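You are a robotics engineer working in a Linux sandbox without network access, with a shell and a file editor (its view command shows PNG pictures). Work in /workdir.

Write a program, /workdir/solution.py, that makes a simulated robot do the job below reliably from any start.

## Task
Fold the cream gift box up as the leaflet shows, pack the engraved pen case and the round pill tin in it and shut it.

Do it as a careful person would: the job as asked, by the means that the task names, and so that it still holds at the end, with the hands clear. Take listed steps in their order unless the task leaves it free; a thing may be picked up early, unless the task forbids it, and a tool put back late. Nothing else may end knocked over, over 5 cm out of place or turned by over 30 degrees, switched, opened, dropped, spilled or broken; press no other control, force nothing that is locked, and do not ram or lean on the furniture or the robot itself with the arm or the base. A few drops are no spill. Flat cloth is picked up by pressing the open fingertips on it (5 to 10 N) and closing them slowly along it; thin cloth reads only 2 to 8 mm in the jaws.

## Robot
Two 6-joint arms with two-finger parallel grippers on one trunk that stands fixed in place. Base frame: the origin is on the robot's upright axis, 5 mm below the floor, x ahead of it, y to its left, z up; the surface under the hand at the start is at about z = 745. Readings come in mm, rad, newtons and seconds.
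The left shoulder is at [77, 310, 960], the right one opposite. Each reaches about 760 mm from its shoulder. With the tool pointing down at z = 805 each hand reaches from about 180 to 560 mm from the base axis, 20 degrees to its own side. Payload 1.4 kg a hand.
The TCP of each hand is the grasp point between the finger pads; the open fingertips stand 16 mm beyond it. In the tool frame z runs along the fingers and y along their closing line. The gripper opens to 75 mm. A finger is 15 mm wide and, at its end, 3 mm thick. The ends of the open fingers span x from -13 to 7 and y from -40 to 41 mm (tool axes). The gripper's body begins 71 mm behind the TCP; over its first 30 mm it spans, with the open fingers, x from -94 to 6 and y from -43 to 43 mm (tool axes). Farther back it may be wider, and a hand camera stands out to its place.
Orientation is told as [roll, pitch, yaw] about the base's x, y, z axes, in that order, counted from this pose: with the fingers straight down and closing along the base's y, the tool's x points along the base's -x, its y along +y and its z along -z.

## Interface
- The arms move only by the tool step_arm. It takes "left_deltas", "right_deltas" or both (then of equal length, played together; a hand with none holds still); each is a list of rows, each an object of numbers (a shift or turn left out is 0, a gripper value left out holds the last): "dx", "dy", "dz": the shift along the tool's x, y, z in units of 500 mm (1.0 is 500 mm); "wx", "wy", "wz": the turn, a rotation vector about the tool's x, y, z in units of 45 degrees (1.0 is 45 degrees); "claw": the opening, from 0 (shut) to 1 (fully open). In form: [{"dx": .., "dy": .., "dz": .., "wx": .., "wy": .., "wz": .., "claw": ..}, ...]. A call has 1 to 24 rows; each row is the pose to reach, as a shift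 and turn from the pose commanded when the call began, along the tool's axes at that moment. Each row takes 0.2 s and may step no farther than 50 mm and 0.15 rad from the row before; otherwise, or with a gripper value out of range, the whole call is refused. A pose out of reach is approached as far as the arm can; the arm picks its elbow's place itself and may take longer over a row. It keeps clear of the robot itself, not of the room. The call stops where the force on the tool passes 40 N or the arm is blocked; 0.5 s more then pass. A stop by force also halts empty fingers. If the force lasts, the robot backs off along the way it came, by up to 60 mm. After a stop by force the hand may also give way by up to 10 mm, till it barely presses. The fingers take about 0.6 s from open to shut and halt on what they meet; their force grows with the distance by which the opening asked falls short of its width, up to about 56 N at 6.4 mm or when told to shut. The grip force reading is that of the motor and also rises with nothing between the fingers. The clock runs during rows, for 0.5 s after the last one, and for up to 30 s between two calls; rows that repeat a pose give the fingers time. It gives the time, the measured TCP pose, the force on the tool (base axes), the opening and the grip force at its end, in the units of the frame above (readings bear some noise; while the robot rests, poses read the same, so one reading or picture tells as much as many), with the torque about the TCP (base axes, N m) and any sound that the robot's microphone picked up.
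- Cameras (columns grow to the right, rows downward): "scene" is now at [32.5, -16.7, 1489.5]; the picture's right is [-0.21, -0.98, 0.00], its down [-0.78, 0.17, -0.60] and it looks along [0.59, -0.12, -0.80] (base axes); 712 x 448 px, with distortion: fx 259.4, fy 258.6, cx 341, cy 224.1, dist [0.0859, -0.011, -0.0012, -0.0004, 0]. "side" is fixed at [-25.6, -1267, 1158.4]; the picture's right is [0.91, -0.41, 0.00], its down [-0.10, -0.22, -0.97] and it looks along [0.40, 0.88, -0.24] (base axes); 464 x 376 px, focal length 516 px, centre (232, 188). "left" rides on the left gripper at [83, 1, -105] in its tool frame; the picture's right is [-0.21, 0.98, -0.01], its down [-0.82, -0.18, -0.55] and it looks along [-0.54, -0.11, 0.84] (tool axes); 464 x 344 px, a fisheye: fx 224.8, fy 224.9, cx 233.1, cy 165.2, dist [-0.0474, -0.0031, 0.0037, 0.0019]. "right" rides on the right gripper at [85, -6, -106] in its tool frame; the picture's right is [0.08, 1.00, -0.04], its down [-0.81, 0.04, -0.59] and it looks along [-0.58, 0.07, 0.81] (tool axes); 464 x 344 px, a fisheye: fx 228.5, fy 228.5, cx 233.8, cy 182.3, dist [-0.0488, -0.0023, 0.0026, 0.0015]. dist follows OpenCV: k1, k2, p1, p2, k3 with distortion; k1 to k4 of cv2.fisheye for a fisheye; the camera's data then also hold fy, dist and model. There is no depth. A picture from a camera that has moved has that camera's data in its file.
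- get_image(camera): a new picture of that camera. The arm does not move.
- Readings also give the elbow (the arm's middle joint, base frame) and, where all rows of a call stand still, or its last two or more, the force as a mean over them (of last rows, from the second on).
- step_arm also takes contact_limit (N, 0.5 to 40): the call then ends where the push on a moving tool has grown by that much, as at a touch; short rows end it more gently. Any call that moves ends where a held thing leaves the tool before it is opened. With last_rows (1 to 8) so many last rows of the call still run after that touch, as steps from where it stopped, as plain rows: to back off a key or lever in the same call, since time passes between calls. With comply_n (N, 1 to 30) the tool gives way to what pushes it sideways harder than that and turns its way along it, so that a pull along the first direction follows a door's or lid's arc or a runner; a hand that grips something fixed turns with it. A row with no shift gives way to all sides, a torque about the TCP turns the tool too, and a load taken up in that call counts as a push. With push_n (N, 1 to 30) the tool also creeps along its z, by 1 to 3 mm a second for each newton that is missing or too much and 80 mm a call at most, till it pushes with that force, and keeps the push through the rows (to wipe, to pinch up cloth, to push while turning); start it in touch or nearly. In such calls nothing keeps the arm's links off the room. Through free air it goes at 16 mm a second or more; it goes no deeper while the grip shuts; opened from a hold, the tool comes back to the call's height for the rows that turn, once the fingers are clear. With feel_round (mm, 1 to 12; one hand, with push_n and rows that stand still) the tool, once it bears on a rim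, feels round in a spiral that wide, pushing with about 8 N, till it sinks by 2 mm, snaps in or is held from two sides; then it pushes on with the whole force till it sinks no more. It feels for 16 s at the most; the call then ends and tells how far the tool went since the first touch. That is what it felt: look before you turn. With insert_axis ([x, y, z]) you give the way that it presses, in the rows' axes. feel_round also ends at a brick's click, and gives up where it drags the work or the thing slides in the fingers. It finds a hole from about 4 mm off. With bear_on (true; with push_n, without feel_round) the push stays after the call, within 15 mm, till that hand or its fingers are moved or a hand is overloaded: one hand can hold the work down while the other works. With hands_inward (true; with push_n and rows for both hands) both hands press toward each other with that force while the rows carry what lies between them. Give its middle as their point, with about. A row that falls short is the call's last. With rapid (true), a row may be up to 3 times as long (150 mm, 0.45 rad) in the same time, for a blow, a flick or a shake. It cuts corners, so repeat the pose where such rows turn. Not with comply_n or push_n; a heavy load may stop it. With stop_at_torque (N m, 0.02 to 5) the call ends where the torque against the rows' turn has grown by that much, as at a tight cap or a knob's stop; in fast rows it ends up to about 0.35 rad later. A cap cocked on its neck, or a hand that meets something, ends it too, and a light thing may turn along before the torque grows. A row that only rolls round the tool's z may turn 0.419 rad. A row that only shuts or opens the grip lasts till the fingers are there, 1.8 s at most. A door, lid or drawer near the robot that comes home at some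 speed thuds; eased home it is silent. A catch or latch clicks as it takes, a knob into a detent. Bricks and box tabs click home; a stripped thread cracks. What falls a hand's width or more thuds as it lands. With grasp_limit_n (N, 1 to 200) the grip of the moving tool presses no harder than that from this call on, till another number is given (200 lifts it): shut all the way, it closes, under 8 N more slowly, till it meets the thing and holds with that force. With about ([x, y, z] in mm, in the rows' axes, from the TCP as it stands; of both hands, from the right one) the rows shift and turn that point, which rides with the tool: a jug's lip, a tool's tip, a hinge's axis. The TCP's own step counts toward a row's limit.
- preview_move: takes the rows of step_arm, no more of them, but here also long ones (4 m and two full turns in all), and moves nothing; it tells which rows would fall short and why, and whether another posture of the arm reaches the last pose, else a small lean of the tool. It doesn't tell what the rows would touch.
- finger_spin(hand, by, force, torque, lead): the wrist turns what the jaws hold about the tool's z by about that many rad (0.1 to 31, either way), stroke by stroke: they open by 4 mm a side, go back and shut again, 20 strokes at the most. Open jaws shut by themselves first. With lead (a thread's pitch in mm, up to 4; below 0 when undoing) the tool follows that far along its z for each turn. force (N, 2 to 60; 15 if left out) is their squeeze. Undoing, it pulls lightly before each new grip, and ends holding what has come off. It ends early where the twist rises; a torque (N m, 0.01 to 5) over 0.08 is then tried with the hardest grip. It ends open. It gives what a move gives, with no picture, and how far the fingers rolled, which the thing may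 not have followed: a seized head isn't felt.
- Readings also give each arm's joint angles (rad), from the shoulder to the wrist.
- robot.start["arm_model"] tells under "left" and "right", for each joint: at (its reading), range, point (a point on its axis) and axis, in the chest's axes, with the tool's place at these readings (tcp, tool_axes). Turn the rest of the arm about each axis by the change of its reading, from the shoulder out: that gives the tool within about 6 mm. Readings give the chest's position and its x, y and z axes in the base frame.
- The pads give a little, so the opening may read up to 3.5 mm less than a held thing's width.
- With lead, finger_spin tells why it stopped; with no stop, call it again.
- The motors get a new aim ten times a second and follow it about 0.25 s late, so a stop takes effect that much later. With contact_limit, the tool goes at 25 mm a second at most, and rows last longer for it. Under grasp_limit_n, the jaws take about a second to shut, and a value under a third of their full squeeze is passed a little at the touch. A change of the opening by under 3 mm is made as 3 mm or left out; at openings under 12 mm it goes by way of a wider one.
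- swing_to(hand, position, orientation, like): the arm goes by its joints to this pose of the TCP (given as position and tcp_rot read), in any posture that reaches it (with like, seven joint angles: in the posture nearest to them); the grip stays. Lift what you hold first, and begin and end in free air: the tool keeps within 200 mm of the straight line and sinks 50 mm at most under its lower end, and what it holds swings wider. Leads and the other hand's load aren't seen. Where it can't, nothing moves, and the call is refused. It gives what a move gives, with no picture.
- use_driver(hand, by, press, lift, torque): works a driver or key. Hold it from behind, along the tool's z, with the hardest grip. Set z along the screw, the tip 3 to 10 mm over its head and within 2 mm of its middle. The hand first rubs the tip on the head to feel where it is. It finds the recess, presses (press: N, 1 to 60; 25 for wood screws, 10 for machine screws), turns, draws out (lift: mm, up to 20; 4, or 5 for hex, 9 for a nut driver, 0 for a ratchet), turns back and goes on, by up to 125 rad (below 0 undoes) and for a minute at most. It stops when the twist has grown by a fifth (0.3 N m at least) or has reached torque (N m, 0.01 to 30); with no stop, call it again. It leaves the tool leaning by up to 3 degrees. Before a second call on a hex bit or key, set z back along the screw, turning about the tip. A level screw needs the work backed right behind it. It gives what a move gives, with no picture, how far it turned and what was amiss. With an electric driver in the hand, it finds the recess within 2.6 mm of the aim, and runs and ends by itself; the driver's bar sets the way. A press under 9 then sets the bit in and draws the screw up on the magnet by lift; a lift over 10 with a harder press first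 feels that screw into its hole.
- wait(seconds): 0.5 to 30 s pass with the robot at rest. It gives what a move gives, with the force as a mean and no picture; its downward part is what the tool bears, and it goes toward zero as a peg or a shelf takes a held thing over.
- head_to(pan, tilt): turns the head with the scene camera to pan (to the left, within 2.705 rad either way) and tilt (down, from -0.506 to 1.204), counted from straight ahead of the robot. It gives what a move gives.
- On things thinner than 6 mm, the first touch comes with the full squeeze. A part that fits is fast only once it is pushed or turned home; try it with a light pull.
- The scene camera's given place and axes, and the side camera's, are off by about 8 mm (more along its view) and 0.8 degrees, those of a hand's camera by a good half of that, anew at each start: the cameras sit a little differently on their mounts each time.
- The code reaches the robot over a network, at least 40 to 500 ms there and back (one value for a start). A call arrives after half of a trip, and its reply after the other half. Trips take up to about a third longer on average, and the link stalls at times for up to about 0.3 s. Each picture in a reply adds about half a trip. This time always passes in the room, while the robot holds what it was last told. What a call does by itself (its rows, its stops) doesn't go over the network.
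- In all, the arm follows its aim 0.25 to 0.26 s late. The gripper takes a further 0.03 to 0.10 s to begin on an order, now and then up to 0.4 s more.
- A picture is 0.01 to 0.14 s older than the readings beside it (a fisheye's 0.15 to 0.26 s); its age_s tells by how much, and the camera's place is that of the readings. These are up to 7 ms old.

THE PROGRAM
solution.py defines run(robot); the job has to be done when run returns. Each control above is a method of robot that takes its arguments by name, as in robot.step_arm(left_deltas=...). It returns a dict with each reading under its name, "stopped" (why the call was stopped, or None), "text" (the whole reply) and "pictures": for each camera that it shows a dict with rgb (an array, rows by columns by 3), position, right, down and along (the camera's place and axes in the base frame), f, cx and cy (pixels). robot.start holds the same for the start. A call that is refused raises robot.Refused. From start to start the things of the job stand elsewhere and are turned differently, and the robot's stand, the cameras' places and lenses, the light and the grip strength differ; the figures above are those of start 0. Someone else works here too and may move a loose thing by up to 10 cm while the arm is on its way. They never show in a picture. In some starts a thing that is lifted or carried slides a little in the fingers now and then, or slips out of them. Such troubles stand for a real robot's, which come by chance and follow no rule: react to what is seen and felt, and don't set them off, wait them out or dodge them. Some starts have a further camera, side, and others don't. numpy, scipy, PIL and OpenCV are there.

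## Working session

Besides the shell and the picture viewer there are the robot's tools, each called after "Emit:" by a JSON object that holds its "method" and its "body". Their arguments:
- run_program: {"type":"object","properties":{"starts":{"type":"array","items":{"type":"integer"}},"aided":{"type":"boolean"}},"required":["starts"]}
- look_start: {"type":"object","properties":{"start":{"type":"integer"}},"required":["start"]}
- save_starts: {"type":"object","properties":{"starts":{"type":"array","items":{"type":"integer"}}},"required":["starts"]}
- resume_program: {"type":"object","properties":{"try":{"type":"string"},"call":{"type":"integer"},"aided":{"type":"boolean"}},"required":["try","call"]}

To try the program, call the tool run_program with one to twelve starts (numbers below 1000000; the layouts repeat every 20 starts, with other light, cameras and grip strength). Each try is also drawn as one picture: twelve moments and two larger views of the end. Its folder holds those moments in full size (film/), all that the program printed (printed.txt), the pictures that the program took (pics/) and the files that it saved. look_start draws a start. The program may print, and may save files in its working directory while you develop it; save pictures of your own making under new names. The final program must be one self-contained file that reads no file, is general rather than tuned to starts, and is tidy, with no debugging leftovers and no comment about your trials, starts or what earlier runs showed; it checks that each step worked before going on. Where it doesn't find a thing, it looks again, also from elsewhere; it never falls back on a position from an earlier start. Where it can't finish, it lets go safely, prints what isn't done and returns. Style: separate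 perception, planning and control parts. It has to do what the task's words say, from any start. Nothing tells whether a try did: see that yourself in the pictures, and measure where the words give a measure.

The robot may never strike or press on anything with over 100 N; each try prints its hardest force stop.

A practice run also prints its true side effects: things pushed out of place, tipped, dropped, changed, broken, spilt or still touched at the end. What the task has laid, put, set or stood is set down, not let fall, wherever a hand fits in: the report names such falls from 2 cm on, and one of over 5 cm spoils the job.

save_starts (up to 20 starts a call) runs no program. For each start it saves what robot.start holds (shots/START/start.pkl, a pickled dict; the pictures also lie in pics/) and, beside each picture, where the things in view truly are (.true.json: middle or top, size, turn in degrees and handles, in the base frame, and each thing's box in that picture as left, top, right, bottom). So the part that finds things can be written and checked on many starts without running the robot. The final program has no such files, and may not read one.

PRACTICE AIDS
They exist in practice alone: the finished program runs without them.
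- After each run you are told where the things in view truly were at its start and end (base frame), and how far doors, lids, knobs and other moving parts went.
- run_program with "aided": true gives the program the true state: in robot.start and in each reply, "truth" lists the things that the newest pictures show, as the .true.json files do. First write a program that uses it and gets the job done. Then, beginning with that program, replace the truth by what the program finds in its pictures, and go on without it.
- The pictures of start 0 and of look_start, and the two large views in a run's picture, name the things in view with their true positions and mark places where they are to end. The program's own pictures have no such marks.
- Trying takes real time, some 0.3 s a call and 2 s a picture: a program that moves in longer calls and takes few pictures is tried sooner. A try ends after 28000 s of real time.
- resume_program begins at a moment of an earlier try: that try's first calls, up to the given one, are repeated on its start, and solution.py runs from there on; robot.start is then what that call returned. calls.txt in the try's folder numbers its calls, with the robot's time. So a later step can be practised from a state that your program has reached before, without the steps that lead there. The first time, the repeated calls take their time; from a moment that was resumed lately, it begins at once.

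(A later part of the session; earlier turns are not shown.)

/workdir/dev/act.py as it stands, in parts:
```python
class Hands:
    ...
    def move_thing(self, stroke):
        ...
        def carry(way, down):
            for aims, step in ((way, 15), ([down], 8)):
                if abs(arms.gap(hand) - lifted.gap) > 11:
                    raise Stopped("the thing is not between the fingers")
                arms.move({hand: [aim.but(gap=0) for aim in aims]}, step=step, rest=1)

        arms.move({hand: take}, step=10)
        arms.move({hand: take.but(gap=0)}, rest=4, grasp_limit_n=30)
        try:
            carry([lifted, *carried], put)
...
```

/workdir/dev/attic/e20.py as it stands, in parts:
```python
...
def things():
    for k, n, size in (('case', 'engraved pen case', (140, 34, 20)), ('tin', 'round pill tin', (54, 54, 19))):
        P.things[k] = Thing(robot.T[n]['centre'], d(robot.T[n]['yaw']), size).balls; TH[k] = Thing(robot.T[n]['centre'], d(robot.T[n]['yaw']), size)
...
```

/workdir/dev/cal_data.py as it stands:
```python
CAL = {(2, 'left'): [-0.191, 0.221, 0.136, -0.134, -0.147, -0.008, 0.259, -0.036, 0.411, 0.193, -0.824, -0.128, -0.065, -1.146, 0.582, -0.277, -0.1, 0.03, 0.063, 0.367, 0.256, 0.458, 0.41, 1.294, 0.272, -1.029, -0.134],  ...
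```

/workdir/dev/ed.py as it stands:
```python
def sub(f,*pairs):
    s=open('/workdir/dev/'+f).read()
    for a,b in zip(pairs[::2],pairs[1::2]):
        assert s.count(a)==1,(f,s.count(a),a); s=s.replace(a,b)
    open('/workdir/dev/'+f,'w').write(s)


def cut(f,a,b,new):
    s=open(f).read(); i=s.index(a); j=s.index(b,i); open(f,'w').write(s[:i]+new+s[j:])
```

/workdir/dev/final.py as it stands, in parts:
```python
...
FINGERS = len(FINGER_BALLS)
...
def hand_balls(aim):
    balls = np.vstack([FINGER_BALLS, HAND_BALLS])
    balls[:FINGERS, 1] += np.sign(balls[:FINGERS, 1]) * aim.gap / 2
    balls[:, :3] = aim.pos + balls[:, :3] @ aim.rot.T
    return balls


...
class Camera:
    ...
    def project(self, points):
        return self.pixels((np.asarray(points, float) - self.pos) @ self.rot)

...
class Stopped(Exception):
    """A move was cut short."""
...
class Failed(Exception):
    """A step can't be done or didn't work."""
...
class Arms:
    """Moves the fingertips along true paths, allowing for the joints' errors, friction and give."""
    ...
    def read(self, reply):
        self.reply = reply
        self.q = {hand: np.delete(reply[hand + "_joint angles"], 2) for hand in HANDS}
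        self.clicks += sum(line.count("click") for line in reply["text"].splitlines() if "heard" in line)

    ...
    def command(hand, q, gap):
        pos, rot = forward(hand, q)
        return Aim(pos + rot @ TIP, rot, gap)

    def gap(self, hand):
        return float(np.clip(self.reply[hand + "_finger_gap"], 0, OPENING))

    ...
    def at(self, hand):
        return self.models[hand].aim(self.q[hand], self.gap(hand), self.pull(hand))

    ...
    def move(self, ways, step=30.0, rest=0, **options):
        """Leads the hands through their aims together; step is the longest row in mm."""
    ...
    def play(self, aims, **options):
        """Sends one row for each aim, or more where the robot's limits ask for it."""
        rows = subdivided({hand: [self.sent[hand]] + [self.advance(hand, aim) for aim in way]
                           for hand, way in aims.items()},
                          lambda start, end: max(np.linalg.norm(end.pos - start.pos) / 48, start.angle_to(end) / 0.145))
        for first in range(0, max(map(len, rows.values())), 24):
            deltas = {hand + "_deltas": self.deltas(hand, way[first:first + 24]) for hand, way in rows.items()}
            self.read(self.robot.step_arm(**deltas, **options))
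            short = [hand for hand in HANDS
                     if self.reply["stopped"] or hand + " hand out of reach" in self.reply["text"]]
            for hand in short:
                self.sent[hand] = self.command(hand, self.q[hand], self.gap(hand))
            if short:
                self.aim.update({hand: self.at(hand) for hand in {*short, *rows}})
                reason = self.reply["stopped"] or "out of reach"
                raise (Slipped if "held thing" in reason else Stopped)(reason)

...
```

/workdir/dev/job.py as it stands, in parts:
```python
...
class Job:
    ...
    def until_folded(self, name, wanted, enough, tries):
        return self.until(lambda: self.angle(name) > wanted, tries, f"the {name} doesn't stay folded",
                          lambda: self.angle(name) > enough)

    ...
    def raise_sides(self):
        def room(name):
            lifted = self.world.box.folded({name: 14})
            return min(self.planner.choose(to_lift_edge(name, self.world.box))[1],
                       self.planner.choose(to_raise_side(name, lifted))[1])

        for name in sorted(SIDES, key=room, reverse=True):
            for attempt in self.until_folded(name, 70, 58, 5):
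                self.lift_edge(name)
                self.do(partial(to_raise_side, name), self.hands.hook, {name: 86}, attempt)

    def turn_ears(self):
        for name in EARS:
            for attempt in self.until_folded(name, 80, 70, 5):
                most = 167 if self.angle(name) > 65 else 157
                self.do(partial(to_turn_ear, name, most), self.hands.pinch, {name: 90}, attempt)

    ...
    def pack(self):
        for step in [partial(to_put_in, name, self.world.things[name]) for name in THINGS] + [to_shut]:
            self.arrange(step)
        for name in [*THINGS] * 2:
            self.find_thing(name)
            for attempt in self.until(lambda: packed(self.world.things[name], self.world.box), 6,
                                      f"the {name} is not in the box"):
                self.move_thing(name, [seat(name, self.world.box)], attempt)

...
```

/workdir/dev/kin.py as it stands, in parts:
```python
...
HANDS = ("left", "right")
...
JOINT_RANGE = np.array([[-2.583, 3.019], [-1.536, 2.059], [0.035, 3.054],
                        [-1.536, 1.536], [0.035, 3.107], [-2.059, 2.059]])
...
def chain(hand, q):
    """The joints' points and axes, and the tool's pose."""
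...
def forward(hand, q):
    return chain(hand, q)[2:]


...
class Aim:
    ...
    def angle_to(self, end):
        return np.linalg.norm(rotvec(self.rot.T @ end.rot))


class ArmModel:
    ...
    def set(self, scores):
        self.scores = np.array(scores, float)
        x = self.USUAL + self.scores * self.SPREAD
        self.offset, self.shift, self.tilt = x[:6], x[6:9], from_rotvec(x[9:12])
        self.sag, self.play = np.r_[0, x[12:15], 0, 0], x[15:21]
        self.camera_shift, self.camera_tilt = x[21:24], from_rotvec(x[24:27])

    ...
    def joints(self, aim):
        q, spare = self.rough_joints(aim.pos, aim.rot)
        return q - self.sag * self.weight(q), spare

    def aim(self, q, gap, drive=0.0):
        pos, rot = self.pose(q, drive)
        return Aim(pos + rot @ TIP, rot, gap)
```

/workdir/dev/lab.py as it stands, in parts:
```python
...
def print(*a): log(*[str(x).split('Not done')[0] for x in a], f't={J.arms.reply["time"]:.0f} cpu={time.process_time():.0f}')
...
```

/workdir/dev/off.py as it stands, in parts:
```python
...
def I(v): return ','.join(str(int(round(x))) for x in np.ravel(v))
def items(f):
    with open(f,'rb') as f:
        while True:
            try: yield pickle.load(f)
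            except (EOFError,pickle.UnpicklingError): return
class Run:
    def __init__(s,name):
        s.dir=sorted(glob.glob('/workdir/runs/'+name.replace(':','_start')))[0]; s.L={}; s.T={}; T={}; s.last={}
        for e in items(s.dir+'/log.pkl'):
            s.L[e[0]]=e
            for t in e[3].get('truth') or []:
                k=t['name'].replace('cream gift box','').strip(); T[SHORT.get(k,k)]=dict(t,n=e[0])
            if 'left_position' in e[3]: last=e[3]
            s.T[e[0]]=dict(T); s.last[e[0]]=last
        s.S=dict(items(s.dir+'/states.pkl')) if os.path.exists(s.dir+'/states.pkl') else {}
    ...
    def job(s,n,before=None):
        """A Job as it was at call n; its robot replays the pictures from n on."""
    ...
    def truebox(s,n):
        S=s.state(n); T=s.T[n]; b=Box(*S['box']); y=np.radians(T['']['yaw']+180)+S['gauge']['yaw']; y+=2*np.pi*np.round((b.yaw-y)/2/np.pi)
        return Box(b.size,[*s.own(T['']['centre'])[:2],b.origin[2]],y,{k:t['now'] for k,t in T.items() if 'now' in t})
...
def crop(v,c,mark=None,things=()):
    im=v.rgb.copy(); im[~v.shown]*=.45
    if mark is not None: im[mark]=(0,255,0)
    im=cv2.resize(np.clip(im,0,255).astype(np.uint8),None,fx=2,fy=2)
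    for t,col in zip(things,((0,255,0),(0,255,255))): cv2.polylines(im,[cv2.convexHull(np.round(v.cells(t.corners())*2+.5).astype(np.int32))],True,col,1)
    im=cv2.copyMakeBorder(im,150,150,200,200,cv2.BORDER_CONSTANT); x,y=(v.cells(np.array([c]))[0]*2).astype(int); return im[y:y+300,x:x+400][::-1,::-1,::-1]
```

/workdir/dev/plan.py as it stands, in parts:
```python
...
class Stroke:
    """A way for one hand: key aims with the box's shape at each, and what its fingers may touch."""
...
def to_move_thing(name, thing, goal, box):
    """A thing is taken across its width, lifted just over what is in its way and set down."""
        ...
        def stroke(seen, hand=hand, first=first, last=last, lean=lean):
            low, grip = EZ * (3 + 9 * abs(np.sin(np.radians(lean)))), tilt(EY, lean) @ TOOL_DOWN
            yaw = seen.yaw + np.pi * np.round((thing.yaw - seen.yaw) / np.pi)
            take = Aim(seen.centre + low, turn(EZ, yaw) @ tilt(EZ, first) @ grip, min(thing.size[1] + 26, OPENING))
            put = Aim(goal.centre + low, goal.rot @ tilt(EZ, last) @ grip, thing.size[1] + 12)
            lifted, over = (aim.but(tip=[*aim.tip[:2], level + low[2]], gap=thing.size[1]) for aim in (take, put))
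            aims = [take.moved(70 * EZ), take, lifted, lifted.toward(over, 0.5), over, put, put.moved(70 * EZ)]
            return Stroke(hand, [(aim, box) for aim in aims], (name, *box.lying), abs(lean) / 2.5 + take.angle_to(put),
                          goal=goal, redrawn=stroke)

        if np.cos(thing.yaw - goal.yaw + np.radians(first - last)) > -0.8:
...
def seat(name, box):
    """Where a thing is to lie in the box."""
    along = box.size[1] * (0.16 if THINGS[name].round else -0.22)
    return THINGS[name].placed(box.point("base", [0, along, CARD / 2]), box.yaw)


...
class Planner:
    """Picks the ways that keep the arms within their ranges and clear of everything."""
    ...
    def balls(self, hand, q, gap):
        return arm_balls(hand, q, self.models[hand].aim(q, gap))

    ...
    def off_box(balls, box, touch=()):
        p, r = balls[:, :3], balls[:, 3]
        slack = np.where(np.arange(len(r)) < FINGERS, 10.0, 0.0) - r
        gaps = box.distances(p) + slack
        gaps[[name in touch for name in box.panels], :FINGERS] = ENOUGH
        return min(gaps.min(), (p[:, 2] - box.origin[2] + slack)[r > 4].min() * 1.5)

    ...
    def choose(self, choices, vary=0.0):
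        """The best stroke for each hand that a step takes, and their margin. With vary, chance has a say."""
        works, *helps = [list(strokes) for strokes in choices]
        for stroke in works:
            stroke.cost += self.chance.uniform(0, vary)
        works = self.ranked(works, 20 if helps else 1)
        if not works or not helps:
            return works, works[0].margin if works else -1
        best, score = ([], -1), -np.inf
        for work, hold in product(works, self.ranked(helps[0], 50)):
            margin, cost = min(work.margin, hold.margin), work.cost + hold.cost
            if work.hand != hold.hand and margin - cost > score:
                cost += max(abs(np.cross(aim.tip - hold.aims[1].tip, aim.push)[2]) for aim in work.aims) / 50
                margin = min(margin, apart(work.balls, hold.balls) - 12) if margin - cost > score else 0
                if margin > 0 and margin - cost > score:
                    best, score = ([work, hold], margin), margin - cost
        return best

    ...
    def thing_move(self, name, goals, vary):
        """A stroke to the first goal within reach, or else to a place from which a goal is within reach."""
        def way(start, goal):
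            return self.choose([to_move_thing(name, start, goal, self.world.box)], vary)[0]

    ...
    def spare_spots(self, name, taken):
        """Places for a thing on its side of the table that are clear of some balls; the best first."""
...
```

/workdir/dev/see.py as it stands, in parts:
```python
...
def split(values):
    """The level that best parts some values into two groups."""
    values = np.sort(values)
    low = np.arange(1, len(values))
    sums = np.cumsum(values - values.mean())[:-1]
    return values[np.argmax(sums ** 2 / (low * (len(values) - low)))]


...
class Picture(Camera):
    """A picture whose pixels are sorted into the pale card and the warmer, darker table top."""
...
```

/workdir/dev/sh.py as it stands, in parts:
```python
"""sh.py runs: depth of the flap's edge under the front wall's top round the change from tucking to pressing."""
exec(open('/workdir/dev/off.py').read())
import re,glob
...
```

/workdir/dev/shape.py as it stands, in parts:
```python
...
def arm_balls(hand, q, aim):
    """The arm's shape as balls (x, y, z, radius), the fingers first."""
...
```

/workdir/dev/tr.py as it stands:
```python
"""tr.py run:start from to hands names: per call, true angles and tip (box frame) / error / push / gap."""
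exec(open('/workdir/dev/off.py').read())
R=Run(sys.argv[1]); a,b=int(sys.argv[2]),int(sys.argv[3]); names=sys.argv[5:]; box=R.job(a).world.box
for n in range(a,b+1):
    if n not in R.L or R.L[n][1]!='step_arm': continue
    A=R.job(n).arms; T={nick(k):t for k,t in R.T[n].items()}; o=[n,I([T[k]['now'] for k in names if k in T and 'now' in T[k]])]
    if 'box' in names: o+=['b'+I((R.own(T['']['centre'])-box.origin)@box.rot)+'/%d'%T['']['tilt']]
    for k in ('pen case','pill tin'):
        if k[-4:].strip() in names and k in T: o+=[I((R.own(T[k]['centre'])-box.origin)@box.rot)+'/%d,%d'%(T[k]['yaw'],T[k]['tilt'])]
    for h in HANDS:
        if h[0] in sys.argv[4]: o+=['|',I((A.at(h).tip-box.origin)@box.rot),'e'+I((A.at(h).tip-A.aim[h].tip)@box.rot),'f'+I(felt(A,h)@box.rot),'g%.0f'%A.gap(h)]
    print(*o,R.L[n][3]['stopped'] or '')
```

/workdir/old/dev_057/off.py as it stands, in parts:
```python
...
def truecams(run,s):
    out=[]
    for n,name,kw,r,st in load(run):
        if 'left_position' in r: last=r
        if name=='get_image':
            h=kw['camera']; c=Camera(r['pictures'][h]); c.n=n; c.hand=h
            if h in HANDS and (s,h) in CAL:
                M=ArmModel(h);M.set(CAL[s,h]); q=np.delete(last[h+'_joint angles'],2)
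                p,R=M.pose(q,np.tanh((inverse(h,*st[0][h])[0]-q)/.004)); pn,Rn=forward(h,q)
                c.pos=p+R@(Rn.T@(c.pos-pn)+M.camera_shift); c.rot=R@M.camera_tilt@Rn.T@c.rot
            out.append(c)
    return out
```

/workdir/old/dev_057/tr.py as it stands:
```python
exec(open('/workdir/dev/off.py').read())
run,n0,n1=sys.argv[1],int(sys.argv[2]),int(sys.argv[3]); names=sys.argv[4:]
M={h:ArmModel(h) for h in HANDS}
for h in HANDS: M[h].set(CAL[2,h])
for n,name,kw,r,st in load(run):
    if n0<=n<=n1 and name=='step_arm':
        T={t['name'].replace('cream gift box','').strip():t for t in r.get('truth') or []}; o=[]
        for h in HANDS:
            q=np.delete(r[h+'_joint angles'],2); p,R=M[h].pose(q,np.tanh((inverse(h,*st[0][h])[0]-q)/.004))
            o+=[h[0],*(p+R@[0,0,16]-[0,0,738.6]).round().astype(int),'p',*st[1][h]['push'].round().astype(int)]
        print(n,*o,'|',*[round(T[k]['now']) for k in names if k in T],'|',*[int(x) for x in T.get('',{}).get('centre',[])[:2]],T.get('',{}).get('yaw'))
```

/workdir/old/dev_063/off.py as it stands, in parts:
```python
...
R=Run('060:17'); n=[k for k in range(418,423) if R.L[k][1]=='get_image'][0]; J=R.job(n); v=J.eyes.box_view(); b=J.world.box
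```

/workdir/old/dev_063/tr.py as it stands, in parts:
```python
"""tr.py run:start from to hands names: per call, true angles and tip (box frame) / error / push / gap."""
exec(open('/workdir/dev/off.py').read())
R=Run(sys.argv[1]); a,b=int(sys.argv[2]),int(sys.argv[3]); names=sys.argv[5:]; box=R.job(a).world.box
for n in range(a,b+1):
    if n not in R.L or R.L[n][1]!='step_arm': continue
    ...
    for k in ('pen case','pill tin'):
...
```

```bash
cd /workdir/dev && sed -n '17,23p' shape.py; cat > /tmp/meet.py <<'E'
exec(open('/workdir/dev/off.py').read())
import glob
def seg(a,b,c,d):
    p=np.linspace(a,b,25); q=np.linspace(c,d,25); return np.linalg.norm(p[:,None]-q[None],axis=-1).min()
def links(h,q):
    pts=chain(h,q)[0]; pos,rot=forward(h,q)
    return [(pts[2],pts[3]),(pts[3],pts[4]),(pts[4],pos-rot[:,2]*70),(pos-rot[:,2]*70,pos)]
def table(A): return np.array([[seg(*a,*b) for b in links('right',A.q['right'])] for a in links('left',A.q['left'])])
out=[]
for run in sys.argv[1:]:
  for d in sorted(glob.glob(f'/workdir/runs/{run}_start*')):
    name=run+':'+d.split('start')[-1]; R=Run(name); best=None
    class A: pass
    for n,e in R.L.items():
        if e[1]!='step_arm': continue
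        r=e[3]; A.q={h:np.delete(r[h+'_joint angles'],2) for h in HANDS}
        if np.linalg.norm(np.subtract(r['left_position'],r['right_position']))>400: continue
        t=table(A)
        B=[arm_balls(h,A.q[h],Arms.command(h,A.q[h],r[h+'_finger_gap'])) for h in HANDS]
        big=[b[b[:,3]>12] for b in B]
        D=np.linalg.norm(big[0][:,None,:3]-big[1][None,:,:3],axis=-1)-big[0][:,None,3]-big[1][None,:,3]
        row=(name,n,round(D.min()),np.unravel_index(D.argmin(),D.shape),' '.join(I(x) for x in t))
        if 'meet the other' in r['text']: print('MEET',*row)
        elif best is None or row[2]<best[2]: best=row
    print('ok',*best)
E
python /tmp/meet.py 081 082 | sed 's/np.int64//g'
```

```text
FINGER_BALLS = np.vstack([finger_balls(1), finger_balls(-1)])
FINGERS = len(FINGER_BALLS)
HAND_BALLS = np.vstack([beads([x, -29, -86], [x, 29, -86], 3, 19) for x in (-8, -44, -80)]
                       + [beads([-44, 0, -120], [-44, 0, -180], 3, 34), beads([0, 0, -150], [62, 0, -120], 4, 10),
                          [[88, 0, -112, 21]]])


ok 081:21 390 40 ((13), (5)) 161,155,156,174 161,155,156,158 212,188,158,158 310,277,212,196
ok 081:24 595 15 ((13), (12)) 272,271,234,234 262,242,180,179 260,223,130,106 271,223,128,78
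ok 081:26 290 36 ((6), (2)) 178,191,228,241 178,184,182,184 186,186,168,159 254,238,168,132
ok 081:28 445 24 ((13), (8)) 155,143,143,175 155,143,143,145 198,164,143,145 300,260,205,194
ok 081:30 540 26 ((12), (12)) 282,282,249,249 279,271,215,214 250,213,133,120 250,211,126,94
ok 081:31 400 21 ((12), (12)) 204,202,206,227 199,177,164,168 201,173,114,113 239,185,112,94
ok 081:33 355 15 ((13), (8)) 146,138,141,187 146,138,140,149 183,151,140,149 283,244,200,193
ok 081:35 210 26 ((12), (13)) 254,246,240,244 266,238,205,205 232,174,122,119 232,173,104,77
ok 081:36 395 31 ((13), (8)) 161,151,151,177 161,151,150,151 204,174,150,151 302,266,208,193
MEET 081:38 310 55 ((13), (19)) 174,270,310,331 169,236,258,266 170,236,227,226 236,250,196,182
MEET 081:38 311 56 ((13), (19)) 174,270,311,332 169,236,259,267 170,236,227,226 236,250,196,182
MEET 081:38 312 55 ((13), (19)) 174,271,311,332 169,236,259,267 169,236,227,226 235,250,196,182
ok 081:38 540 31 ((13), (12)) 275,292,238,238 269,258,181,175 258,216,117,81 258,216,115,56
ok 082:1007 399 28 ((13), (8)) 149,141,144,179 149,141,141,145 189,159,141,145 290,254,203,195
ok 082:10205 208 26 ((12), (13)) 287,282,279,286 285,260,238,238 244,194,143,143 244,194,115,100
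ok 082:2309 605 13 ((13), (12)) 274,279,235,235 262,248,178,176 250,210,110,82 251,210,109,59
ok 082:3412 281 41 ((13), (12)) 172,225,243,245 172,222,194,194 206,224,182,173 280,262,183,150
ok 082:4514 324 30 ((8), (12)) 173,238,254,264 173,228,210,210 206,228,184,183 272,244,176,156
ok 082:5619 439 24 ((12), (12)) 197,194,197,219 196,176,161,164 203,174,115,114 245,190,115,97
ok 082:6717 389 38 ((6), (13)) 165,165,203,300 156,156,173,264 157,152,152,208 185,154,154,196
ok 082:7800 626 17 ((12), (12)) 254,247,218,218 252,230,172,172 249,203,108,91 252,203,106,59
MEET 082:8902 306 50 ((13), (19)) 182,271,315,340 168,230,260,272 168,229,224,224 226,234,187,180
MEET 082:8902 307 50 ((13), (19)) 181,270,314,339 168,230,259,271 168,229,223,223 225,234,186,179
MEET 082:8902 308 50 ((13), (19)) 179,270,313,338 167,230,259,270 167,229,223,223 226,234,186,178
MEET 082:8902 309 50 ((13), (19)) 179,270,313,338 167,230,259,270 167,229,223,223 226,234,186,178
MEET 082:8902 321 51 ((13), (20)) 183,276,319,343 169,236,264,276 169,234,228,228 227,237,191,184
MEET 082:8902 322 51 ((13), (20)) 183,276,319,343 169,236,264,276 169,234,228,228 227,237,191,184
MEET 082:8902 323 51 ((13), (20)) 183,276,319,344 169,236,264,276 169,235,229,229 227,238,192,184
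MEET 082:8902 336 51 ((13), (20)) 189,280,324,351 171,237,268,283 171,235,232,233 224,235,193,188
MEET 082:8902 337 51 ((13), (20)) 189,280,324,351 171,237,268,283 171,235,232,232 224,234,193,188
MEET 082:8902 338 49 ((13), (20)) 187,280,324,350 169,237,267,282 169,234,231,231 223,233,191,186
MEET 082:8902 339 49 ((13), (20)) 187,280,324,350 169,237,267,282 169,234,231,231 223,233,191,186
ok 082:8902 353 24 ((8), (12)) 161,215,248,255 161,209,202,202 192,211,175,171 256,244,166,140
ok 082:9103 317 26 ((6), (2)) 142,171,204,249 142,159,165,187 154,159,163,164 233,202,157,138
```

```bash
cd /workdir/dev && cat > /tmp/meet2.py <<'E'
exec(open('/workdir/dev/off.py').read())
import glob,pickle
rows=[]
for run in sys.argv[1:]:
  for d in sorted(glob.glob(f'/workdir/runs/{run}_start*')):
    name=run+':'+d.split('start')[-1]
    try: R=Run(name)
    except Exception as e: continue
    for n,e in R.L.items():
        if e[1]!='step_arm': continue
        r=e[3]; q={h:np.delete(r[h+'_joint angles'],2) for h in HANDS}
        if np.linalg.norm(np.subtract(r['left_position'],r['right_position']))>500: continue
        B=[arm_balls(h,q[h],Arms.command(h,q[h],r[h+'_finger_gap'])) for h in HANDS]
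        big=[b[b[:,3]>12] for b in B]
        D=np.linalg.norm(big[0][:,None,:3]-big[1][None,:,:3],axis=-1)-big[0][:,None,3]-big[1][None,:,3]
        rows.append((name,n,'meet the other' in r['text'],D,q))
pickle.dump(rows,open('/tmp/meet.pkl','wb'))
ok=np.array([r[3] for r in rows if not r[2]]).min(0)
g=[slice(0,9),slice(9,12),slice(12,13),slice(13,14),slice(14,16),slice(16,18),slice(18,21),slice(21,23),slice(23,26)]
print('body,neck,cam,motor,cuff,fore1,fore2,fore3,upper')
for a in g: print(I([ok[a,b].min() for b in g]))
seen=set()
for r in rows:
    if r[2] and r[0] not in seen:
        seen.add(r[0]); D=r[3]; print(r[0],r[1],[(i,j,round(D[a,b].min())) for i,a in enumerate(g) for j,b in enumerate(g) if D[a,b].min()<ok[a,b].min()+3])
E
python /tmp/meet2.py 074 081 082
```

```text
body,neck,cam,motor,cuff,fore1,fore2,fore3,upper
26,48,24,29,41,44,41,114,108
41,58,54,37,53,70,59,75,70
34,49,7,14,54,75,119,159,115
15,43,13,25,32,38,41,53,38
39,54,56,22,44,54,56,73,43
40,63,77,36,50,82,81,85,62
31,52,108,31,55,93,135,148,123
86,69,131,41,61,90,146,209,215
99,104,130,66,101,118,150,222,259
074:29 623 [(8, 4, 102)]
081:38 310 []
082:8902 306 []
```

```bash
cd /workdir && printf 'def run(robot):\n    robot.wait(seconds=0.5)\n' > solution.py; grep -n "" runs/082_start8902/calls.txt | sed -n '305,308p' | cut -c1-160; cat dev/res
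```

```text
305:305 743.6 s step_arm
306:306 749.2 s step_arm
307:307 750.3 s step_arm
308:308 751.8 s step_arm
#!/bin/bash
# res run:start:n … : builds solution.py for resume_program at these calls (TWEAK=file adds a file)
cd /workdir/dev; bash mk; python - "$@" <<'P'
exec(open('/workdir/dev/off.py').read()); o=[]
for a in sys.argv[1:]:
    r,n=a.rsplit(':',1); R=Run(r); n=int(n); assert n in R.S, sorted(R.S); R.S[n]['pal']=R.pal()
    o.append(([*R.last[n]['chest position'],R.last[n]['time']/20],zlib.compress(pickle.dumps(R.S[n])),list(R.T[n].values()),n))
open('/tmp/resume.py','w').write(f'\nRESUMES={o!r}\n')
P
bash mk lab.py /tmp/resume.py $TWEAK
```

Emit:
{"method": "resume_program", "body": {"try": "082_start8902", "call": 306}}

```text
start 8902: the program ran to its end; ended at 751 s after 1 calls; force stops 0; side effects: gift box lid is still touched; picture: runs/083_start8902/film.png
truly, at the start (base frame, mm): cream gift box middle [381.0, 112.0, 740.0], turned -168.0 degrees; engraved pen case middle [459.0, -290.0, 749.0], turned 173.0 degrees; cream gift box inside top [381.0, 110.0, 742.0], turned -168.0 degrees; round pill tin middle [393.0, 386.0, 748.0], turned 4.0 degrees; cream gift box wall top middle [354.0, 241.0, 740.0], turned to -0.0 degrees (shut 90.0, open 0.0); cream gift box right lid wing middle [313.0, -114.0, 740.0], turned to 0.0 degrees (shut 90.0, open 0.0); cream gift box inner wall middle [349.0, 267.0, 740.0], turned to 0.0 degrees (shut 90.0, open 0.0); cream gift box front wall middle [360.0, 215.0, 740.0], turned to -0.0 degrees (shut 90.0, open 0.0); cream gift box right back ear middle [283.0, -15.0, 740.0], turned to 0.0 degrees (shut 90.0, open 0.0); cream gift box right front ear middle [240.0, 193.0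, 740.0], turned to -0.0 degrees (shut 90.0, open 0.0); cream gift box lid middle [422.0, -89.0, 740.0], turned to 0.0 degrees (shut 90.0, open 0.0); cream gift box back wall middle [402.0, 9.0, 740.0], turned to -0.0 degrees (shut 90.0, open 0.0); cream gift box lid flap middle [441.0, -182.0, 740.0], turned to 0.0 degrees (shut 90.0, open 0.0); cream gift box right side middle [262.0, 88.0, 740.0], turned to 0.0 degrees (shut 90.0, open 0.0); cream gift box left front ear middle [478.0, 242.0, 740.0], turned to -0.0 degrees (shut 90.0, open 0.0); cream gift box left lid wing middle [532.0, -70.0, 740.0], turned to 0.0 degrees (shut 90.0, open 0.0)
truly, at the end (base frame, mm): cream gift box middle [368.0, 106.0, 740.0], turned -175.0 degrees; engraved pen case middle [459.0, -290.0, 749.0], turned 173.0 degrees; cream gift box inside top [368.0, 104.0, 742.0], turned -175.0 degrees; round pill tin middle [393.0, 386.0, 748.0], turned 4.0 degrees; cream gift box lid middle [388.0, -98.0, 740.0], turned to 0.0 degrees (shut 90.0, open 0.0); cream gift box lid flap middle [397.0, -193.0, 740.0], turned to 0.0 degrees (shut 90.0, open 0.0); cream gift box left lid wing middle [499.0, -91.0, 740.0], turned to 0.0 degrees (shut 90.0, open 0.0); cream gift box back wall middle [378.0, 1.0, 740.0], turned to -0.0 degrees (shut 90.0, open 0.0); cream gift box right lid wing middle [277.0, -112.0, 740.0], turned to 0.0 degrees (shut 90.0, open 0.0); cream gift box right back ear middle [276.0, -8.0, 763.0], turned to -4.3 degrees (shut 90.0, open 0.0); cream gift box left back ear middle [451.0, 34.0, 767.0], turned to 88.7 degrees (shut 90.0, open 0.0); cream gift box right side middle [268.0, 96.0, 763.0], turned to 83.5 degrees (shut 90.0, open 0.0); cream gift box left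 side middle [469.0, 115.0, 763.0], turned to 81.8 degrees (shut 90.0, open 0.0); cream gift box right front ear middle [290.0, 177.0, 767.0], turned to 89.0 degrees (shut 90.0, open 0.0); cream gift box left front ear middle [432.0, 191.0, 767.0], turned to 89.0 degrees (shut 90.0, open 0.0); cream gift box front wall middle [358.0, 210.0, 740.0], turned to -0.0 degrees (shut 90.0, open 0.0)
truly, parts that move: cream gift box wall top turns from 90 (shut) to 0 (open) degrees: -0 at the start, -0 to 0.5 on the way, -0 at the end; cream gift box right lid wing turns from 90 (shut) to 0 (open) degrees: 0 at the start, 0 to 0 on the way, 0 at the end; cream gift box inner wall turns from 90 (shut) to 0 (open) degrees: 0 at the start, 0 to 1.1 on the way, 0.2 at the end; cream gift box front wall turns from 90 (shut) to 0 (open) degrees: -0 at the start, -1.4 to 0.3 on the way, -0 at the end; cream gift box right back ear turns from 90 (shut) to 0 (open) degrees: 0 at the start, -16.1 to 0 on the way, -4.3 at the end; cream gift box right front ear turns from 90 (shut) to 0 (open) degrees: -0 at the start, -16.2 to 156.7 on the way, 89 at the end; cream gift box lid turns from 90 (shut) to 0 (open) degrees: 0 at the start, -0.1 to 0.8 on the way, 0 at the end; cream gift box back wall turns from 90 (shut) to 0 (open) degrees: -0 at the start, -0.7 to 0.6 on the way, -0 at the end
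```

```bash
cd /workdir/runs/083_start8902 && ls film | tail -5 && python -c "
from PIL import Image
im=Image.open('film.png'); print(im.size); w,h=im.size; im.crop((0,h-int(h*0.42),w,h)).resize((1100,int(1100*h*0.42/w))).save('/tmp/v.png')"
```

```text
07_298s.png
08_370s.png
09_467s.png
10_645s.png
11_751s.png
(1280, 1000)
```

View /tmp/v.png

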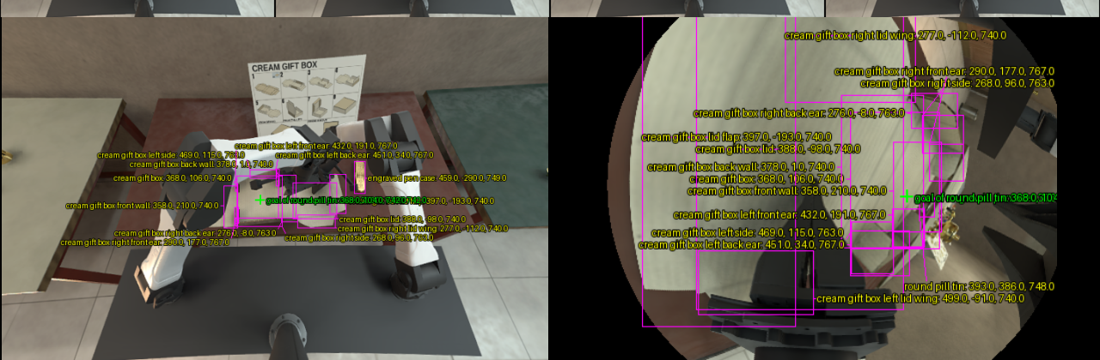

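```bash
cd /workdir/dev && python - <<'E'
exec(open('/workdir/dev/off.py').read())
from PIL import Image
im=np.array(Image.open('/workdir/runs/083_start8902/film/11_751s.png').convert('RGB')); print(im.shape)
R=Run('082:8902'); J=R.job(306); A=J.arms
k=max(k for k,e in R.L.items() if k<306 and e[1]=='get_image' and e[2]['camera']=='scene')
p=Picture(R.L[k][3]['pictures']['scene'])
S=3; big=cv2.resize(im,None,fx=S,fy=S,interpolation=cv2.INTER_CUBIC)
for h,c in zip(HANDS,((255,0,0),(0,255,0))):
    B=A.balls(h); B=B[B[:,3]>12]
    uv=p.project(B[:,:3]); 
    for b,u in zip(B,uv):
        r=np.linalg.norm(p.project(b[None,:3]+np.array(R.L[k][3]['pictures']['scene']['right'])*b[3])[0]-u)
        cv2.circle(big,tuple(int(x*S) for x in u),int(r*S),c,1)
Image.fromarray(big[100*S:300*S,170*S:560*S]).save('/tmp/v.png')
E
```

```text
(400, 640, 3)
```

View /tmp/v.png

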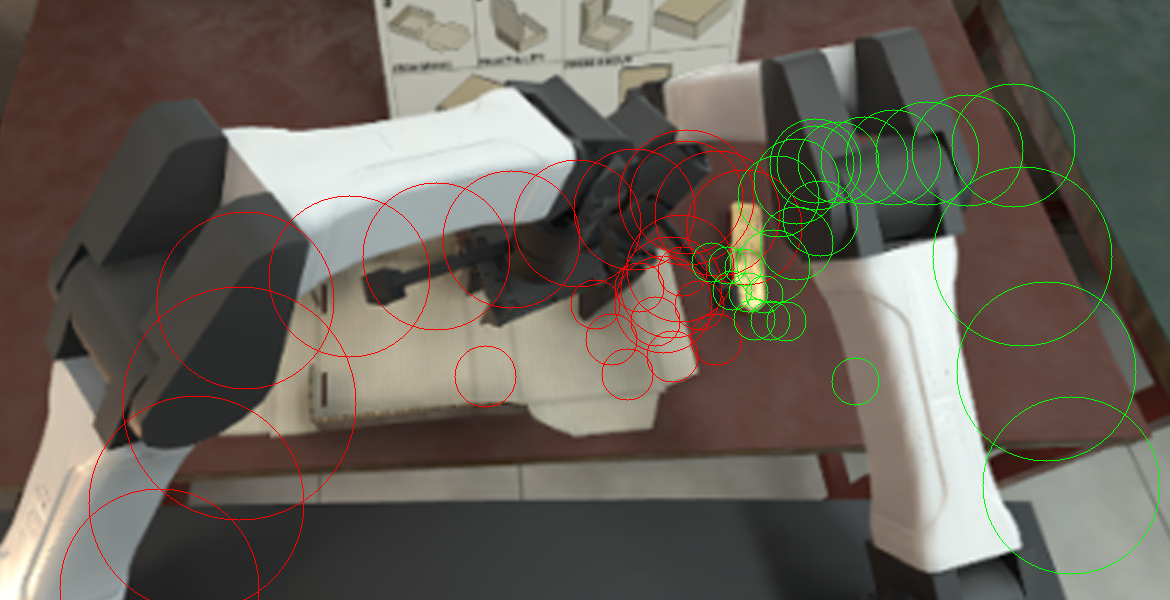

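```bash
cd /workdir/dev && python - <<'E'
from ed import sub
sub('plan.py','''        for stroke in works:
            stroke.cost += self.chance.uniform(0, vary)
''','''        for stroke in sum(helps, works):
            stroke.cost += self.chance.uniform(0, vary)
''')
sub('job.py','self.until_folded(name, 80, 70, 5)','self.until_folded(name, 80, 70, 9)','self.until_folded(name, 70, 58, 5)','self.until_folded(name, 70, 58, 7)')
E
tail -8 /workdir/runs/082_start1007/out.txt | cut -c1-250
```

```text
level r24 -> base=0 back=28 #615
fold:flap r24/19 -> base=-27 flap=59^107~62 poserr[-0.1  9. ] #639
level r24 -> base=0 #648
put_:pen case r15 put_:pill tin l25 shut r25/25 see case [2. 1.] <pen case>417,66> see case/r [ 2. -0.] see case [2. 1.] -> #665
see tin [1. 0.] <pill tin>417,128> see tin/l [-1.  0.] see tin [2. 2.] -> #681
see case [1. 0.] see tin [2. 2.] shut r25/25 -> back=88 lid=94 flap=85^112 s+=91~98 #712
-> #723
The box is folded, packed and shut. t=1626 cpu=91
```

```bash
cd /workdir/dev && python tr.py 082:1007 666 679 l tin base box; python tr.py 082:1007 652 662 r case base; python - <<'E'
exec(open('/workdir/dev/off.py').read())
R=Run('082:1007'); print(R.T[670]['pill tin'], R.job(670).world.things['pill tin'].size, R.job(670).world.things['pill tin'].centre, R.job(670).world.box.origin)
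E
sed -n '/^class Thing/,/^class World/p' shape.py
```

```text
667  b-1,-1,0/0 -202,253,9/171,0 | -201,252,75 e0,-1,0 f0,0,0 g75 
670  b-1,-1,0/0 -202,253,9/171,0 | -205,252,4 e-2,-1,-1 f0,0,1 g75 
671  b-1,-1,0/0 -201,252,9/171,0 | -206,251,3 e-3,-2,-2 f1,1,3 g55 
672  b-1,-1,0/0 -37,69,86/-140,1 | -38,68,80 e-38,42,-2 f0,0,2 g55 
673  b-1,-1,0/0 0,30,85/-129,2 | 0,28,79 e0,2,-3 f0,0,0 g55 
674  b-1,-1,0/0 5,21,34/-129,1 | 4,19,27 e4,-7,19 f1,-1,-5 g55 
675  b-2,0,0/0 4,21,12/-128,0 | 0,23,79 e0,-3,0 f0,0,0 g68 
676  b-2,0,0/0 4,21,12/-128,0 | 24,253,305 e35,-58,-58 f0,0,0 g68 
677  b-2,0,0/0 4,21,12/-128,0 | -11,312,365 e0,2,1 f0,0,0 g68 
653  80,-348,9/25,0 | 81,-349,75 e-1,0,-2 f0,0,0 g62 
654  80,-348,9/25,0 | 82,-349,7 e0,0,0 f0,0,0 g62 
655  80,-348,9/26,0 | 79,-349,4 e-3,0,-3 f-1,0,2 g34 
656  34,-180,172/12,1 | 32,-181,166 e32,-145,-7 f0,0,3 g34 
657  -3,-38,172/0,1 | -4,-38,167 e-4,-2,-6 f0,0,2 g34 
658  -2,-38,12/0,1 | -4,-39,7 e-4,-2,-4 f0,0,1 g34 
659  -2,-39,12/0,0 | -1,-36,78 e-1,0,-3 f-1,0,1 g47 
660  -2,-39,12/0,0 | 16,-482,353 e23,26,-16 f0,0,0 g47 
661  -2,-39,12/0,0 | -8,-507,371 e0,0,2 f0,0,-1 g47 
{'name': 'round pill tin', 'centre': [209.0, 352.0, 759.0], 'size': [57.0, 57.0, 20.0], 'yaw': 171.0, 'tilt': 0, 'foot_top_z': [749.0, 769.0], 'n': 670} [57.2 57.2 20.1] [216.3 354.3 741.5] [417.2 101.6 741.5]
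class Thing:
    """A flat thing with rounded ends: its length, width and height, and the middle of its underside."""

    def __init__(self, size, centre=(0, 0, 0), yaw=0.0):
        self.size, self.centre, self.yaw = np.array(size, float), np.array(centre, float), yaw
        self.rot, self.round = turn(EZ, yaw), size[0] == size[1]
        self.reach = self.rot[:, 0] * (size[0] - size[1]) / 2
        middle = self.centre + EZ * (size[2] - size[1] / 2)
        self.balls = beads(middle - self.reach, middle + self.reach, 1 if self.round else 7, size[1] / 2 + 3)

    def placed(self, centre, yaw):
        return Thing(self.size, centre, yaw)

    def corners(self):
        angles = np.arange(20) * np.pi / 10
        ring = np.column_stack([np.cos(angles), np.sin(angles), 0 * angles]) * (self.size[1] / 2 - 1)
        return np.vstack([self.centre + ring + end * self.reach + EZ * self.size[2] * level
                          for end in (1, -1) for level in (0.35, 0.85)])


THINGS = {"pen case": Thing((140, 34, 20)), "pill tin": Thing((54, 54, 19))}


def borders(outline):
    edges = np.roll(outline, -1, 0) - outline
    normals = edges[:, ::-1] * [1, -1] / np.linalg.norm(edges, axis=1)[:, None]
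    return normals, (outline * normals).sum(1)


def beyond(flat, outline):
    """How far points lie outside a convex, anticlockwise outline (below 0 inside)."""
    normals, offsets = borders(outline)
    return (flat @ normals.T - offsets).max(-1)


class World:
```

```bash
cd /workdir/dev && python tr.py 082:1007 673 675 l back lid flap w+ w- front s+ s-; python - <<'E'
exec(open('/workdir/dev/off.py').read())
R=Run('082:1007'); J=R.job(674); A=J.arms; box=J.world.box
print(np.round(A.at('left').rot.T@box.rot,2), np.round(A.q['left'],2), np.round(A.joints('left',A.aim['left']),2), JOINT_RANGE.T)
print(R.L[674][3]['text'][:300]); print(len(R.L[674][2]['left_deltas']), R.L[674][3]['left_ft_force'],R.L[674][3]['left_torque'])
B=A.balls('left'); tb=R.truebox(674)
D=np.linalg.norm(B[:,None,:3]-tb.balls[None,:,:3],axis=-1)-B[:,None,3]-tb.balls[None,:,3]
for i in np.argsort(D.min(1))[:4]: print(i,FINGERS,I((B[i,:3]-box.origin)@box.rot),B[i,3],round(D[i].min()))
E
```

```text
673 29,0,59,98,97,90,91,89 | 0,28,79 e0,2,-3 f0,0,0 g55 
674 29,0,59,98,97,90,91,89 | 4,19,27 e4,-7,19 f1,-1,-5 g55 
675 29,0,59,98,97,90,91,89 | 0,23,79 e0,-3,0 f0,0,0 g68 
[[ 0.  -1.   0.3]
 [-1.  -0.  -0. ]
 [ 0.  -0.3 -1. ]] [0.2 0.6 1.9 0.6 1.3 1.8] [0.2 0.7 1.9 0.5 1.3 1.8] [[-2.6 -1.5  0.  -1.5  0.  -2.1]
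 [ 3.   2.1  3.1  1.5  3.1  2.1]]
time: 1520.9
left_position: [413.8, 118.7, 789.6]
left_tcp_rot: [0.002, 0.285, 1.534]
left_ft_force: [-1.6, -0.5, 10.6]
left_torque: [0.62, 0.08, 0.1]
left_finger_gap: 55.4
left_grip_force: 25.8
left_joint angles: [0.253, 0.62, 0.0, 1.901, 0.56, 1.293, 1.794]
left_elbow: [228.0, 257.0, 1174.8]
right
11 [-1.6, -0.5, 10.6] [0.62, 0.08, 0.1]
30 36 38,79,56 6.675 -6
12 36 -31,78,56 6.675 -5
11 36 -31,63,60 6.674999999999999 4
29 36 38,63,61 6.674999999999999 7
```

```bash
cd /workdir/dev && sed -n '/    def off_furniture/,/    def rate/p;/    def thing_move/,/    def lookouts/p' plan.py; sed -n '8,16p' shape.py; sed -n '/^class Box/,/^class Thing/p' shape.py | grep -n "def \|cached"; sed -n '/    def distance/,/^$/p' shape.py
```

```text
    def off_furniture(self, balls):
        """How far balls are from the robot's deck and from the leaflet."""
        p, r, table = balls[..., :3], balls[..., 3], self.world.table
        gaps = np.hypot(np.maximum(p[..., 0] - self.DECK_EDGE, 0),
                        np.maximum(abs(p[..., 2] - self.DECK_MIDDLE) - self.DECK_HALF, 0)) - 12
        if table and table.leaflet:
            middle, axes, half = table.leaflet
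            off_leaflet = np.linalg.norm(np.maximum(abs((p - middle) @ axes) - half, 0), axis=-1)
            gaps = np.minimum(gaps, off_leaflet - 5 - self.world.doubt)
        return (gaps - r).min(-1)

    def off_things(self, balls, touch=()):
        return min([apart(balls[FINGERS * (name in touch):], thing.balls) for name, thing in self.world.things.items()],
                   default=ENOUGH)

    def on_table(self, balls):
        """How far fingertips that are down on the table are from its edge."""
        tips = balls[..., [0, FINGERS // 2], :3]
        return np.where(tips[..., 2] < self.world.box.origin[2] + 10, -beyond(tips[..., :2], self.world.table.outline),
                        ENOUGH).min(-1)

    def off_edge(self, balls):
        """How far some balls are inside the table's edge."""
        return (-beyond(balls[..., :2], self.world.table.outline) - balls[..., 3]).min(-1)

    @staticmethod
    def off_box(balls, box, touch=()):
        p, r = balls[:, :3], balls[:, 3]
        slack = np.where(np.arange(len(r)) < FINGERS, 10.0, 0.0) - r
        gaps = box.distances(p) + slack
        gaps[[name in touch for name in box.panels], :FINGERS] = ENOUGH
        return min(gaps.min(), (p[:, 2] - box.origin[2] + slack)[r > 4].min() * 1.5)

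    def rate(self, stroke, floor=0.0):
    def thing_move(self, name, goals, vary):
        """A stroke to the first goal within reach, or else to a place from which a goal is within reach."""
        def way(start, goal):
            return self.choose([to_move_thing(name, start, goal, self.world.box)], vary)[0]

        def targets():
            yield from goals[::len(goals) // 15 + 1]
            yield from (stop for stop in self.spare_spots(name, self.world.box.balls) if goals and way(stop, goals[0]))

        for target in targets():
            strokes = way(self.world.things[name], target)
            if strokes:
                return strokes[0]
        raise Failed(f"the {name} is out of reach")

    def lookouts(self):
def finger_balls(side):
    rows = []
    for depth, count in ((3, 2), (14, 3), (28, 4), (45, 4), (65, 4)):
        half = 1.5 + 0.115 * depth
        rows.append(beads([7 - half, side * half, 16 - depth], [half - 8 - 1.05 * depth, side * half, 16 - depth],
                          count, half))
    return np.vstack(rows + [[[-92, side * 9, -56, 10]]])


4:    def __init__(self, size, origin, yaw, angles=None, panels=None):
12:    def folded(self, angles):
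15:    def toward(self, end, share):
20:    def placed(self, origin, yaw):
23:    def frame(self, name):
33:    def point(self, name, local):
37:    def corners(self, name):
41:    def overhanging(self, eye):
47:    def slabs(self, names=None):
51:    def slope(self, name):
55:    def lift(self, name):
59:    def flat_axes(self, name):
62:    @cached_property
63:    def lying(self):
66:    @cached_property
67:    def planes(self):
73:    @cached_property
74:    def balls(self):
79:    def heights(self, points):
84:    def distances(self, points):
88:    def hit(self, eye, points):
    def distances(self, points):
        heights = self.heights(points)
        return np.hypot(np.maximum(heights[:5].max(0), 0), heights[5]) - CARD / 2
```

```bash
cd /workdir/dev && python - <<'E'
from ed import sub
sub('plan.py','''            return Stroke(hand, [(aim, box) for aim in aims], (name, *box.lying), abs(lean) / 2.5 + take.angle_to(put),
                          goal=goal, redrawn=stroke)
''','''            cramped = max(16 - Planner.off_box(hand_balls(put), box, box.lying), 0)
            return Stroke(hand, [(aim, box) for aim in aims], (name, *box.lying),
                          abs(lean) / 2.5 + take.angle_to(put) + 2 * cramped, goal=goal, redrawn=stroke)
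''')
sub('act.py','''step=step, rest=1)

        arms.move({hand: take}''','''step=step, rest=1)
            if arms.at(hand).tip[2] > down.tip[2] + 28:
                raise Stopped("the thing doesn't come down")

        arms.move({hand: take}''')
E
bash mk lab.py; python - <<'E'
exec(open('/workdir/dev/off.py').read())
import time
R=Run('082:1007'); J=R.job(666); box=J.world.box
t=time.process_time(); s=J.planner.thing_move('pill tin',[seat('pill tin',box)],0); print(time.process_time()-t, s.hand,s.margin,s.cost,[round(Planner.off_box(hand_balls(a),box,box.lying)) for a in s.aims])
E
grep -n "from_rpy" sim.py dry.py off.py lab.py | head -3
```

```text
0.42613770799999995 left 4.517660068256282 30.013426377126418 [25, 25, 25, 25, 25, 5, 25]
sim.py:11:        s.cmd={h:(np.array(s.start[h+'_position']),from_rpy(s.start[h+'_tcp_rot'])) for h in HANDS}; s.gap={h:75 for h in HANDS}; s.n=0; s.t=0; s.least=3
sim.py:28:    def swing_to(s,hand,position,orientation): s.cmd[hand]=(np.array(position),from_rpy(orientation)); return s.reply()
dry.py:8:        s.cmd={h:(np.array(s.start[h+'_position']),from_rpy(s.start[h+'_tcp_rot'])) for h in HANDS}; s.gap={h:75 for h in HANDS}; s.n=0; s.t=0
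```

```bash
cd /workdir/dev && python - <<'E'
from ed import sub,cut
cut('plan.py','        def way(start, goal):','        raise Failed(f"the {name} is out of reach")','''        def way(start, goal, wanted):
            strokes, margin = self.choose([to_move_thing(name, start, goal, self.world.box)], vary)
            return margin > wanted and strokes[0]

        def targets(wanted):
            yield from goals[::len(goals) // 15 + 1]
            yield from (stop for stop in self.spare_spots(name, self.world.box.balls)[:25]
                        if goals and way(stop, goals[0], wanted))

        for wanted in (13, 0):
            for target in targets(wanted):
                stroke = way(self.world.things[name], target, wanted)
                if stroke:
                    return stroke
''')
E
sed -n '/    def thing_move/,/    def lookouts/p;/    def spare_spots/,/    def viewpoints/p' plan.py | tail -22; bash mk lab.py; python - <<'E'
exec(open('/workdir/dev/off.py').read())
import time
R=Run('082:1007'); J=R.job(666); box=J.world.box
t=time.process_time(); s=J.planner.thing_move('pill tin',[seat('pill tin',box)],0); print(time.process_time()-t, s.hand,s.margin,s.cost,s.goal.centre, len(J.planner.spare_spots('pill tin',box.balls)))
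E
```

```text
        for wanted in (13, 0):
            for target in targets(wanted):
                stroke = way(self.world.things[name], target, wanted)
                if stroke:
                    return stroke
        raise Failed(f"the {name} is out of reach")

    def lookouts(self):
    def spare_spots(self, name, taken):
        """Places for a thing on its side of the table that are clear of some balls; the best first."""
        world, thing, rated = self.world, self.world.things[name], []
        taken = np.vstack([taken, world.box.balls] + [t.balls for t in world.things.values() if t is not thing])
        for x, y, yaw in product(range(270, 560, 35), range(250, 640, 35), [0] if thing.round else [thing.yaw, 0]):
            spot = thing.placed([x, np.copysign(y, thing.centre[1] - world.box.origin[1]), world.box.origin[2]], yaw)
            gap = min(apart(spot.balls, taken), self.off_furniture(spot.balls),
                      -beyond(spot.balls[:, :2], world.table.outline).max() - 20)
            if gap > 28 and world.box.distances(spot.centre[None]).min() > 20:
                rated.append((np.linalg.norm(spot.centre - thing.centre) / 3 - min(gap, 100), spot))
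        return [spot for _, spot in sorted(rated, key=lambda pair: pair[0])]

    def viewpoints(self, hand, count):
1.1328635019999997 left 25.0 12.0 [305.  355.  741.5] 93
```

```bash
cd /workdir/dev && python - <<'E'
from ed import sub,cut
sub('plan.py','for wanted in (13, 0):\n            for target','for wanted in (max(13 - vary, 1), 0):\n            for target')
sub('job.py','''self.world.box), 6,
                                      f"the {name} is not in the box"''','''self.world.box), 8,
                                      f"the {name} is not in the box"''')
E
bash mk lab.py; for s in 7800 2309; do cut -c1-260 /workdir/runs/082_start$s/out.txt | head -8; done; grep -h "STOP" /workdir/runs/081_start28/out.txt | cut -c1-200
```

```text
0.77 0.59 cal [204.6 190.9  55.4] [414.8  41.8 744.8] -17 75446458595659546998654675635 #106 see case [-2.  4.] see tin [1. 1.] 
lift:s- l22 -> s-=14^38 #127
rais:s- l23/25 -> s-=86^146 fe-=-12^0~0 be-=-12^0~0 #158
[lift:s+>373,82,-8] -> s-=83 at 380,77,-9 #171
lift:s+ l25 STOP#183(stopped in row 6 (left hand): the held thing ) -> s+=3 at 364,78,-6 #192
lift:s+ l25 STOP#205(stopped in row 15 (left hand): the force on t) -> s+=4^14 at 343,80,-4 #214
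lift:s+ l25 -> s+=18^40 #234
rais:s+ l13/10 -> s+=81^138 #266
0.80 0.61 STOP#31(out of reach) cal [178.9 173.2  53. ] [340.1  95.2 732.3] -12 7997999698657867977897998857 #111 see case [-0. -4.] see tin [3. 3.] 
lift:s+ l25 -> s+=15^36 #133
rais:s+ r25/24 -> s+=12 #149
rais:s+ r25/24 -> s+=83^141 #180
[lift:s->378,108,-11] -> #193
lift:s- l18 -> s-=14^37 #211
rais:s- l12/12 -> s-=85^144~80 fe-=-6~0 be-=-9^0~0 #244
turn:fe+ l25/25 -> fe+=88^156 #266
lift:inner l16 STOP#381(stopped in row 3 (left hand): the force on th) -> inner=6 at 342,101,-3 #389
curl_inner l15/17 STOP#472(stopped in row 3 (left hand): the held thing ) STOP#473(stopped in row 7 (left hand): the held thing ) STOP#474(stopped in row 8 (left hand): the held thing ) STOP#475(stopp
```

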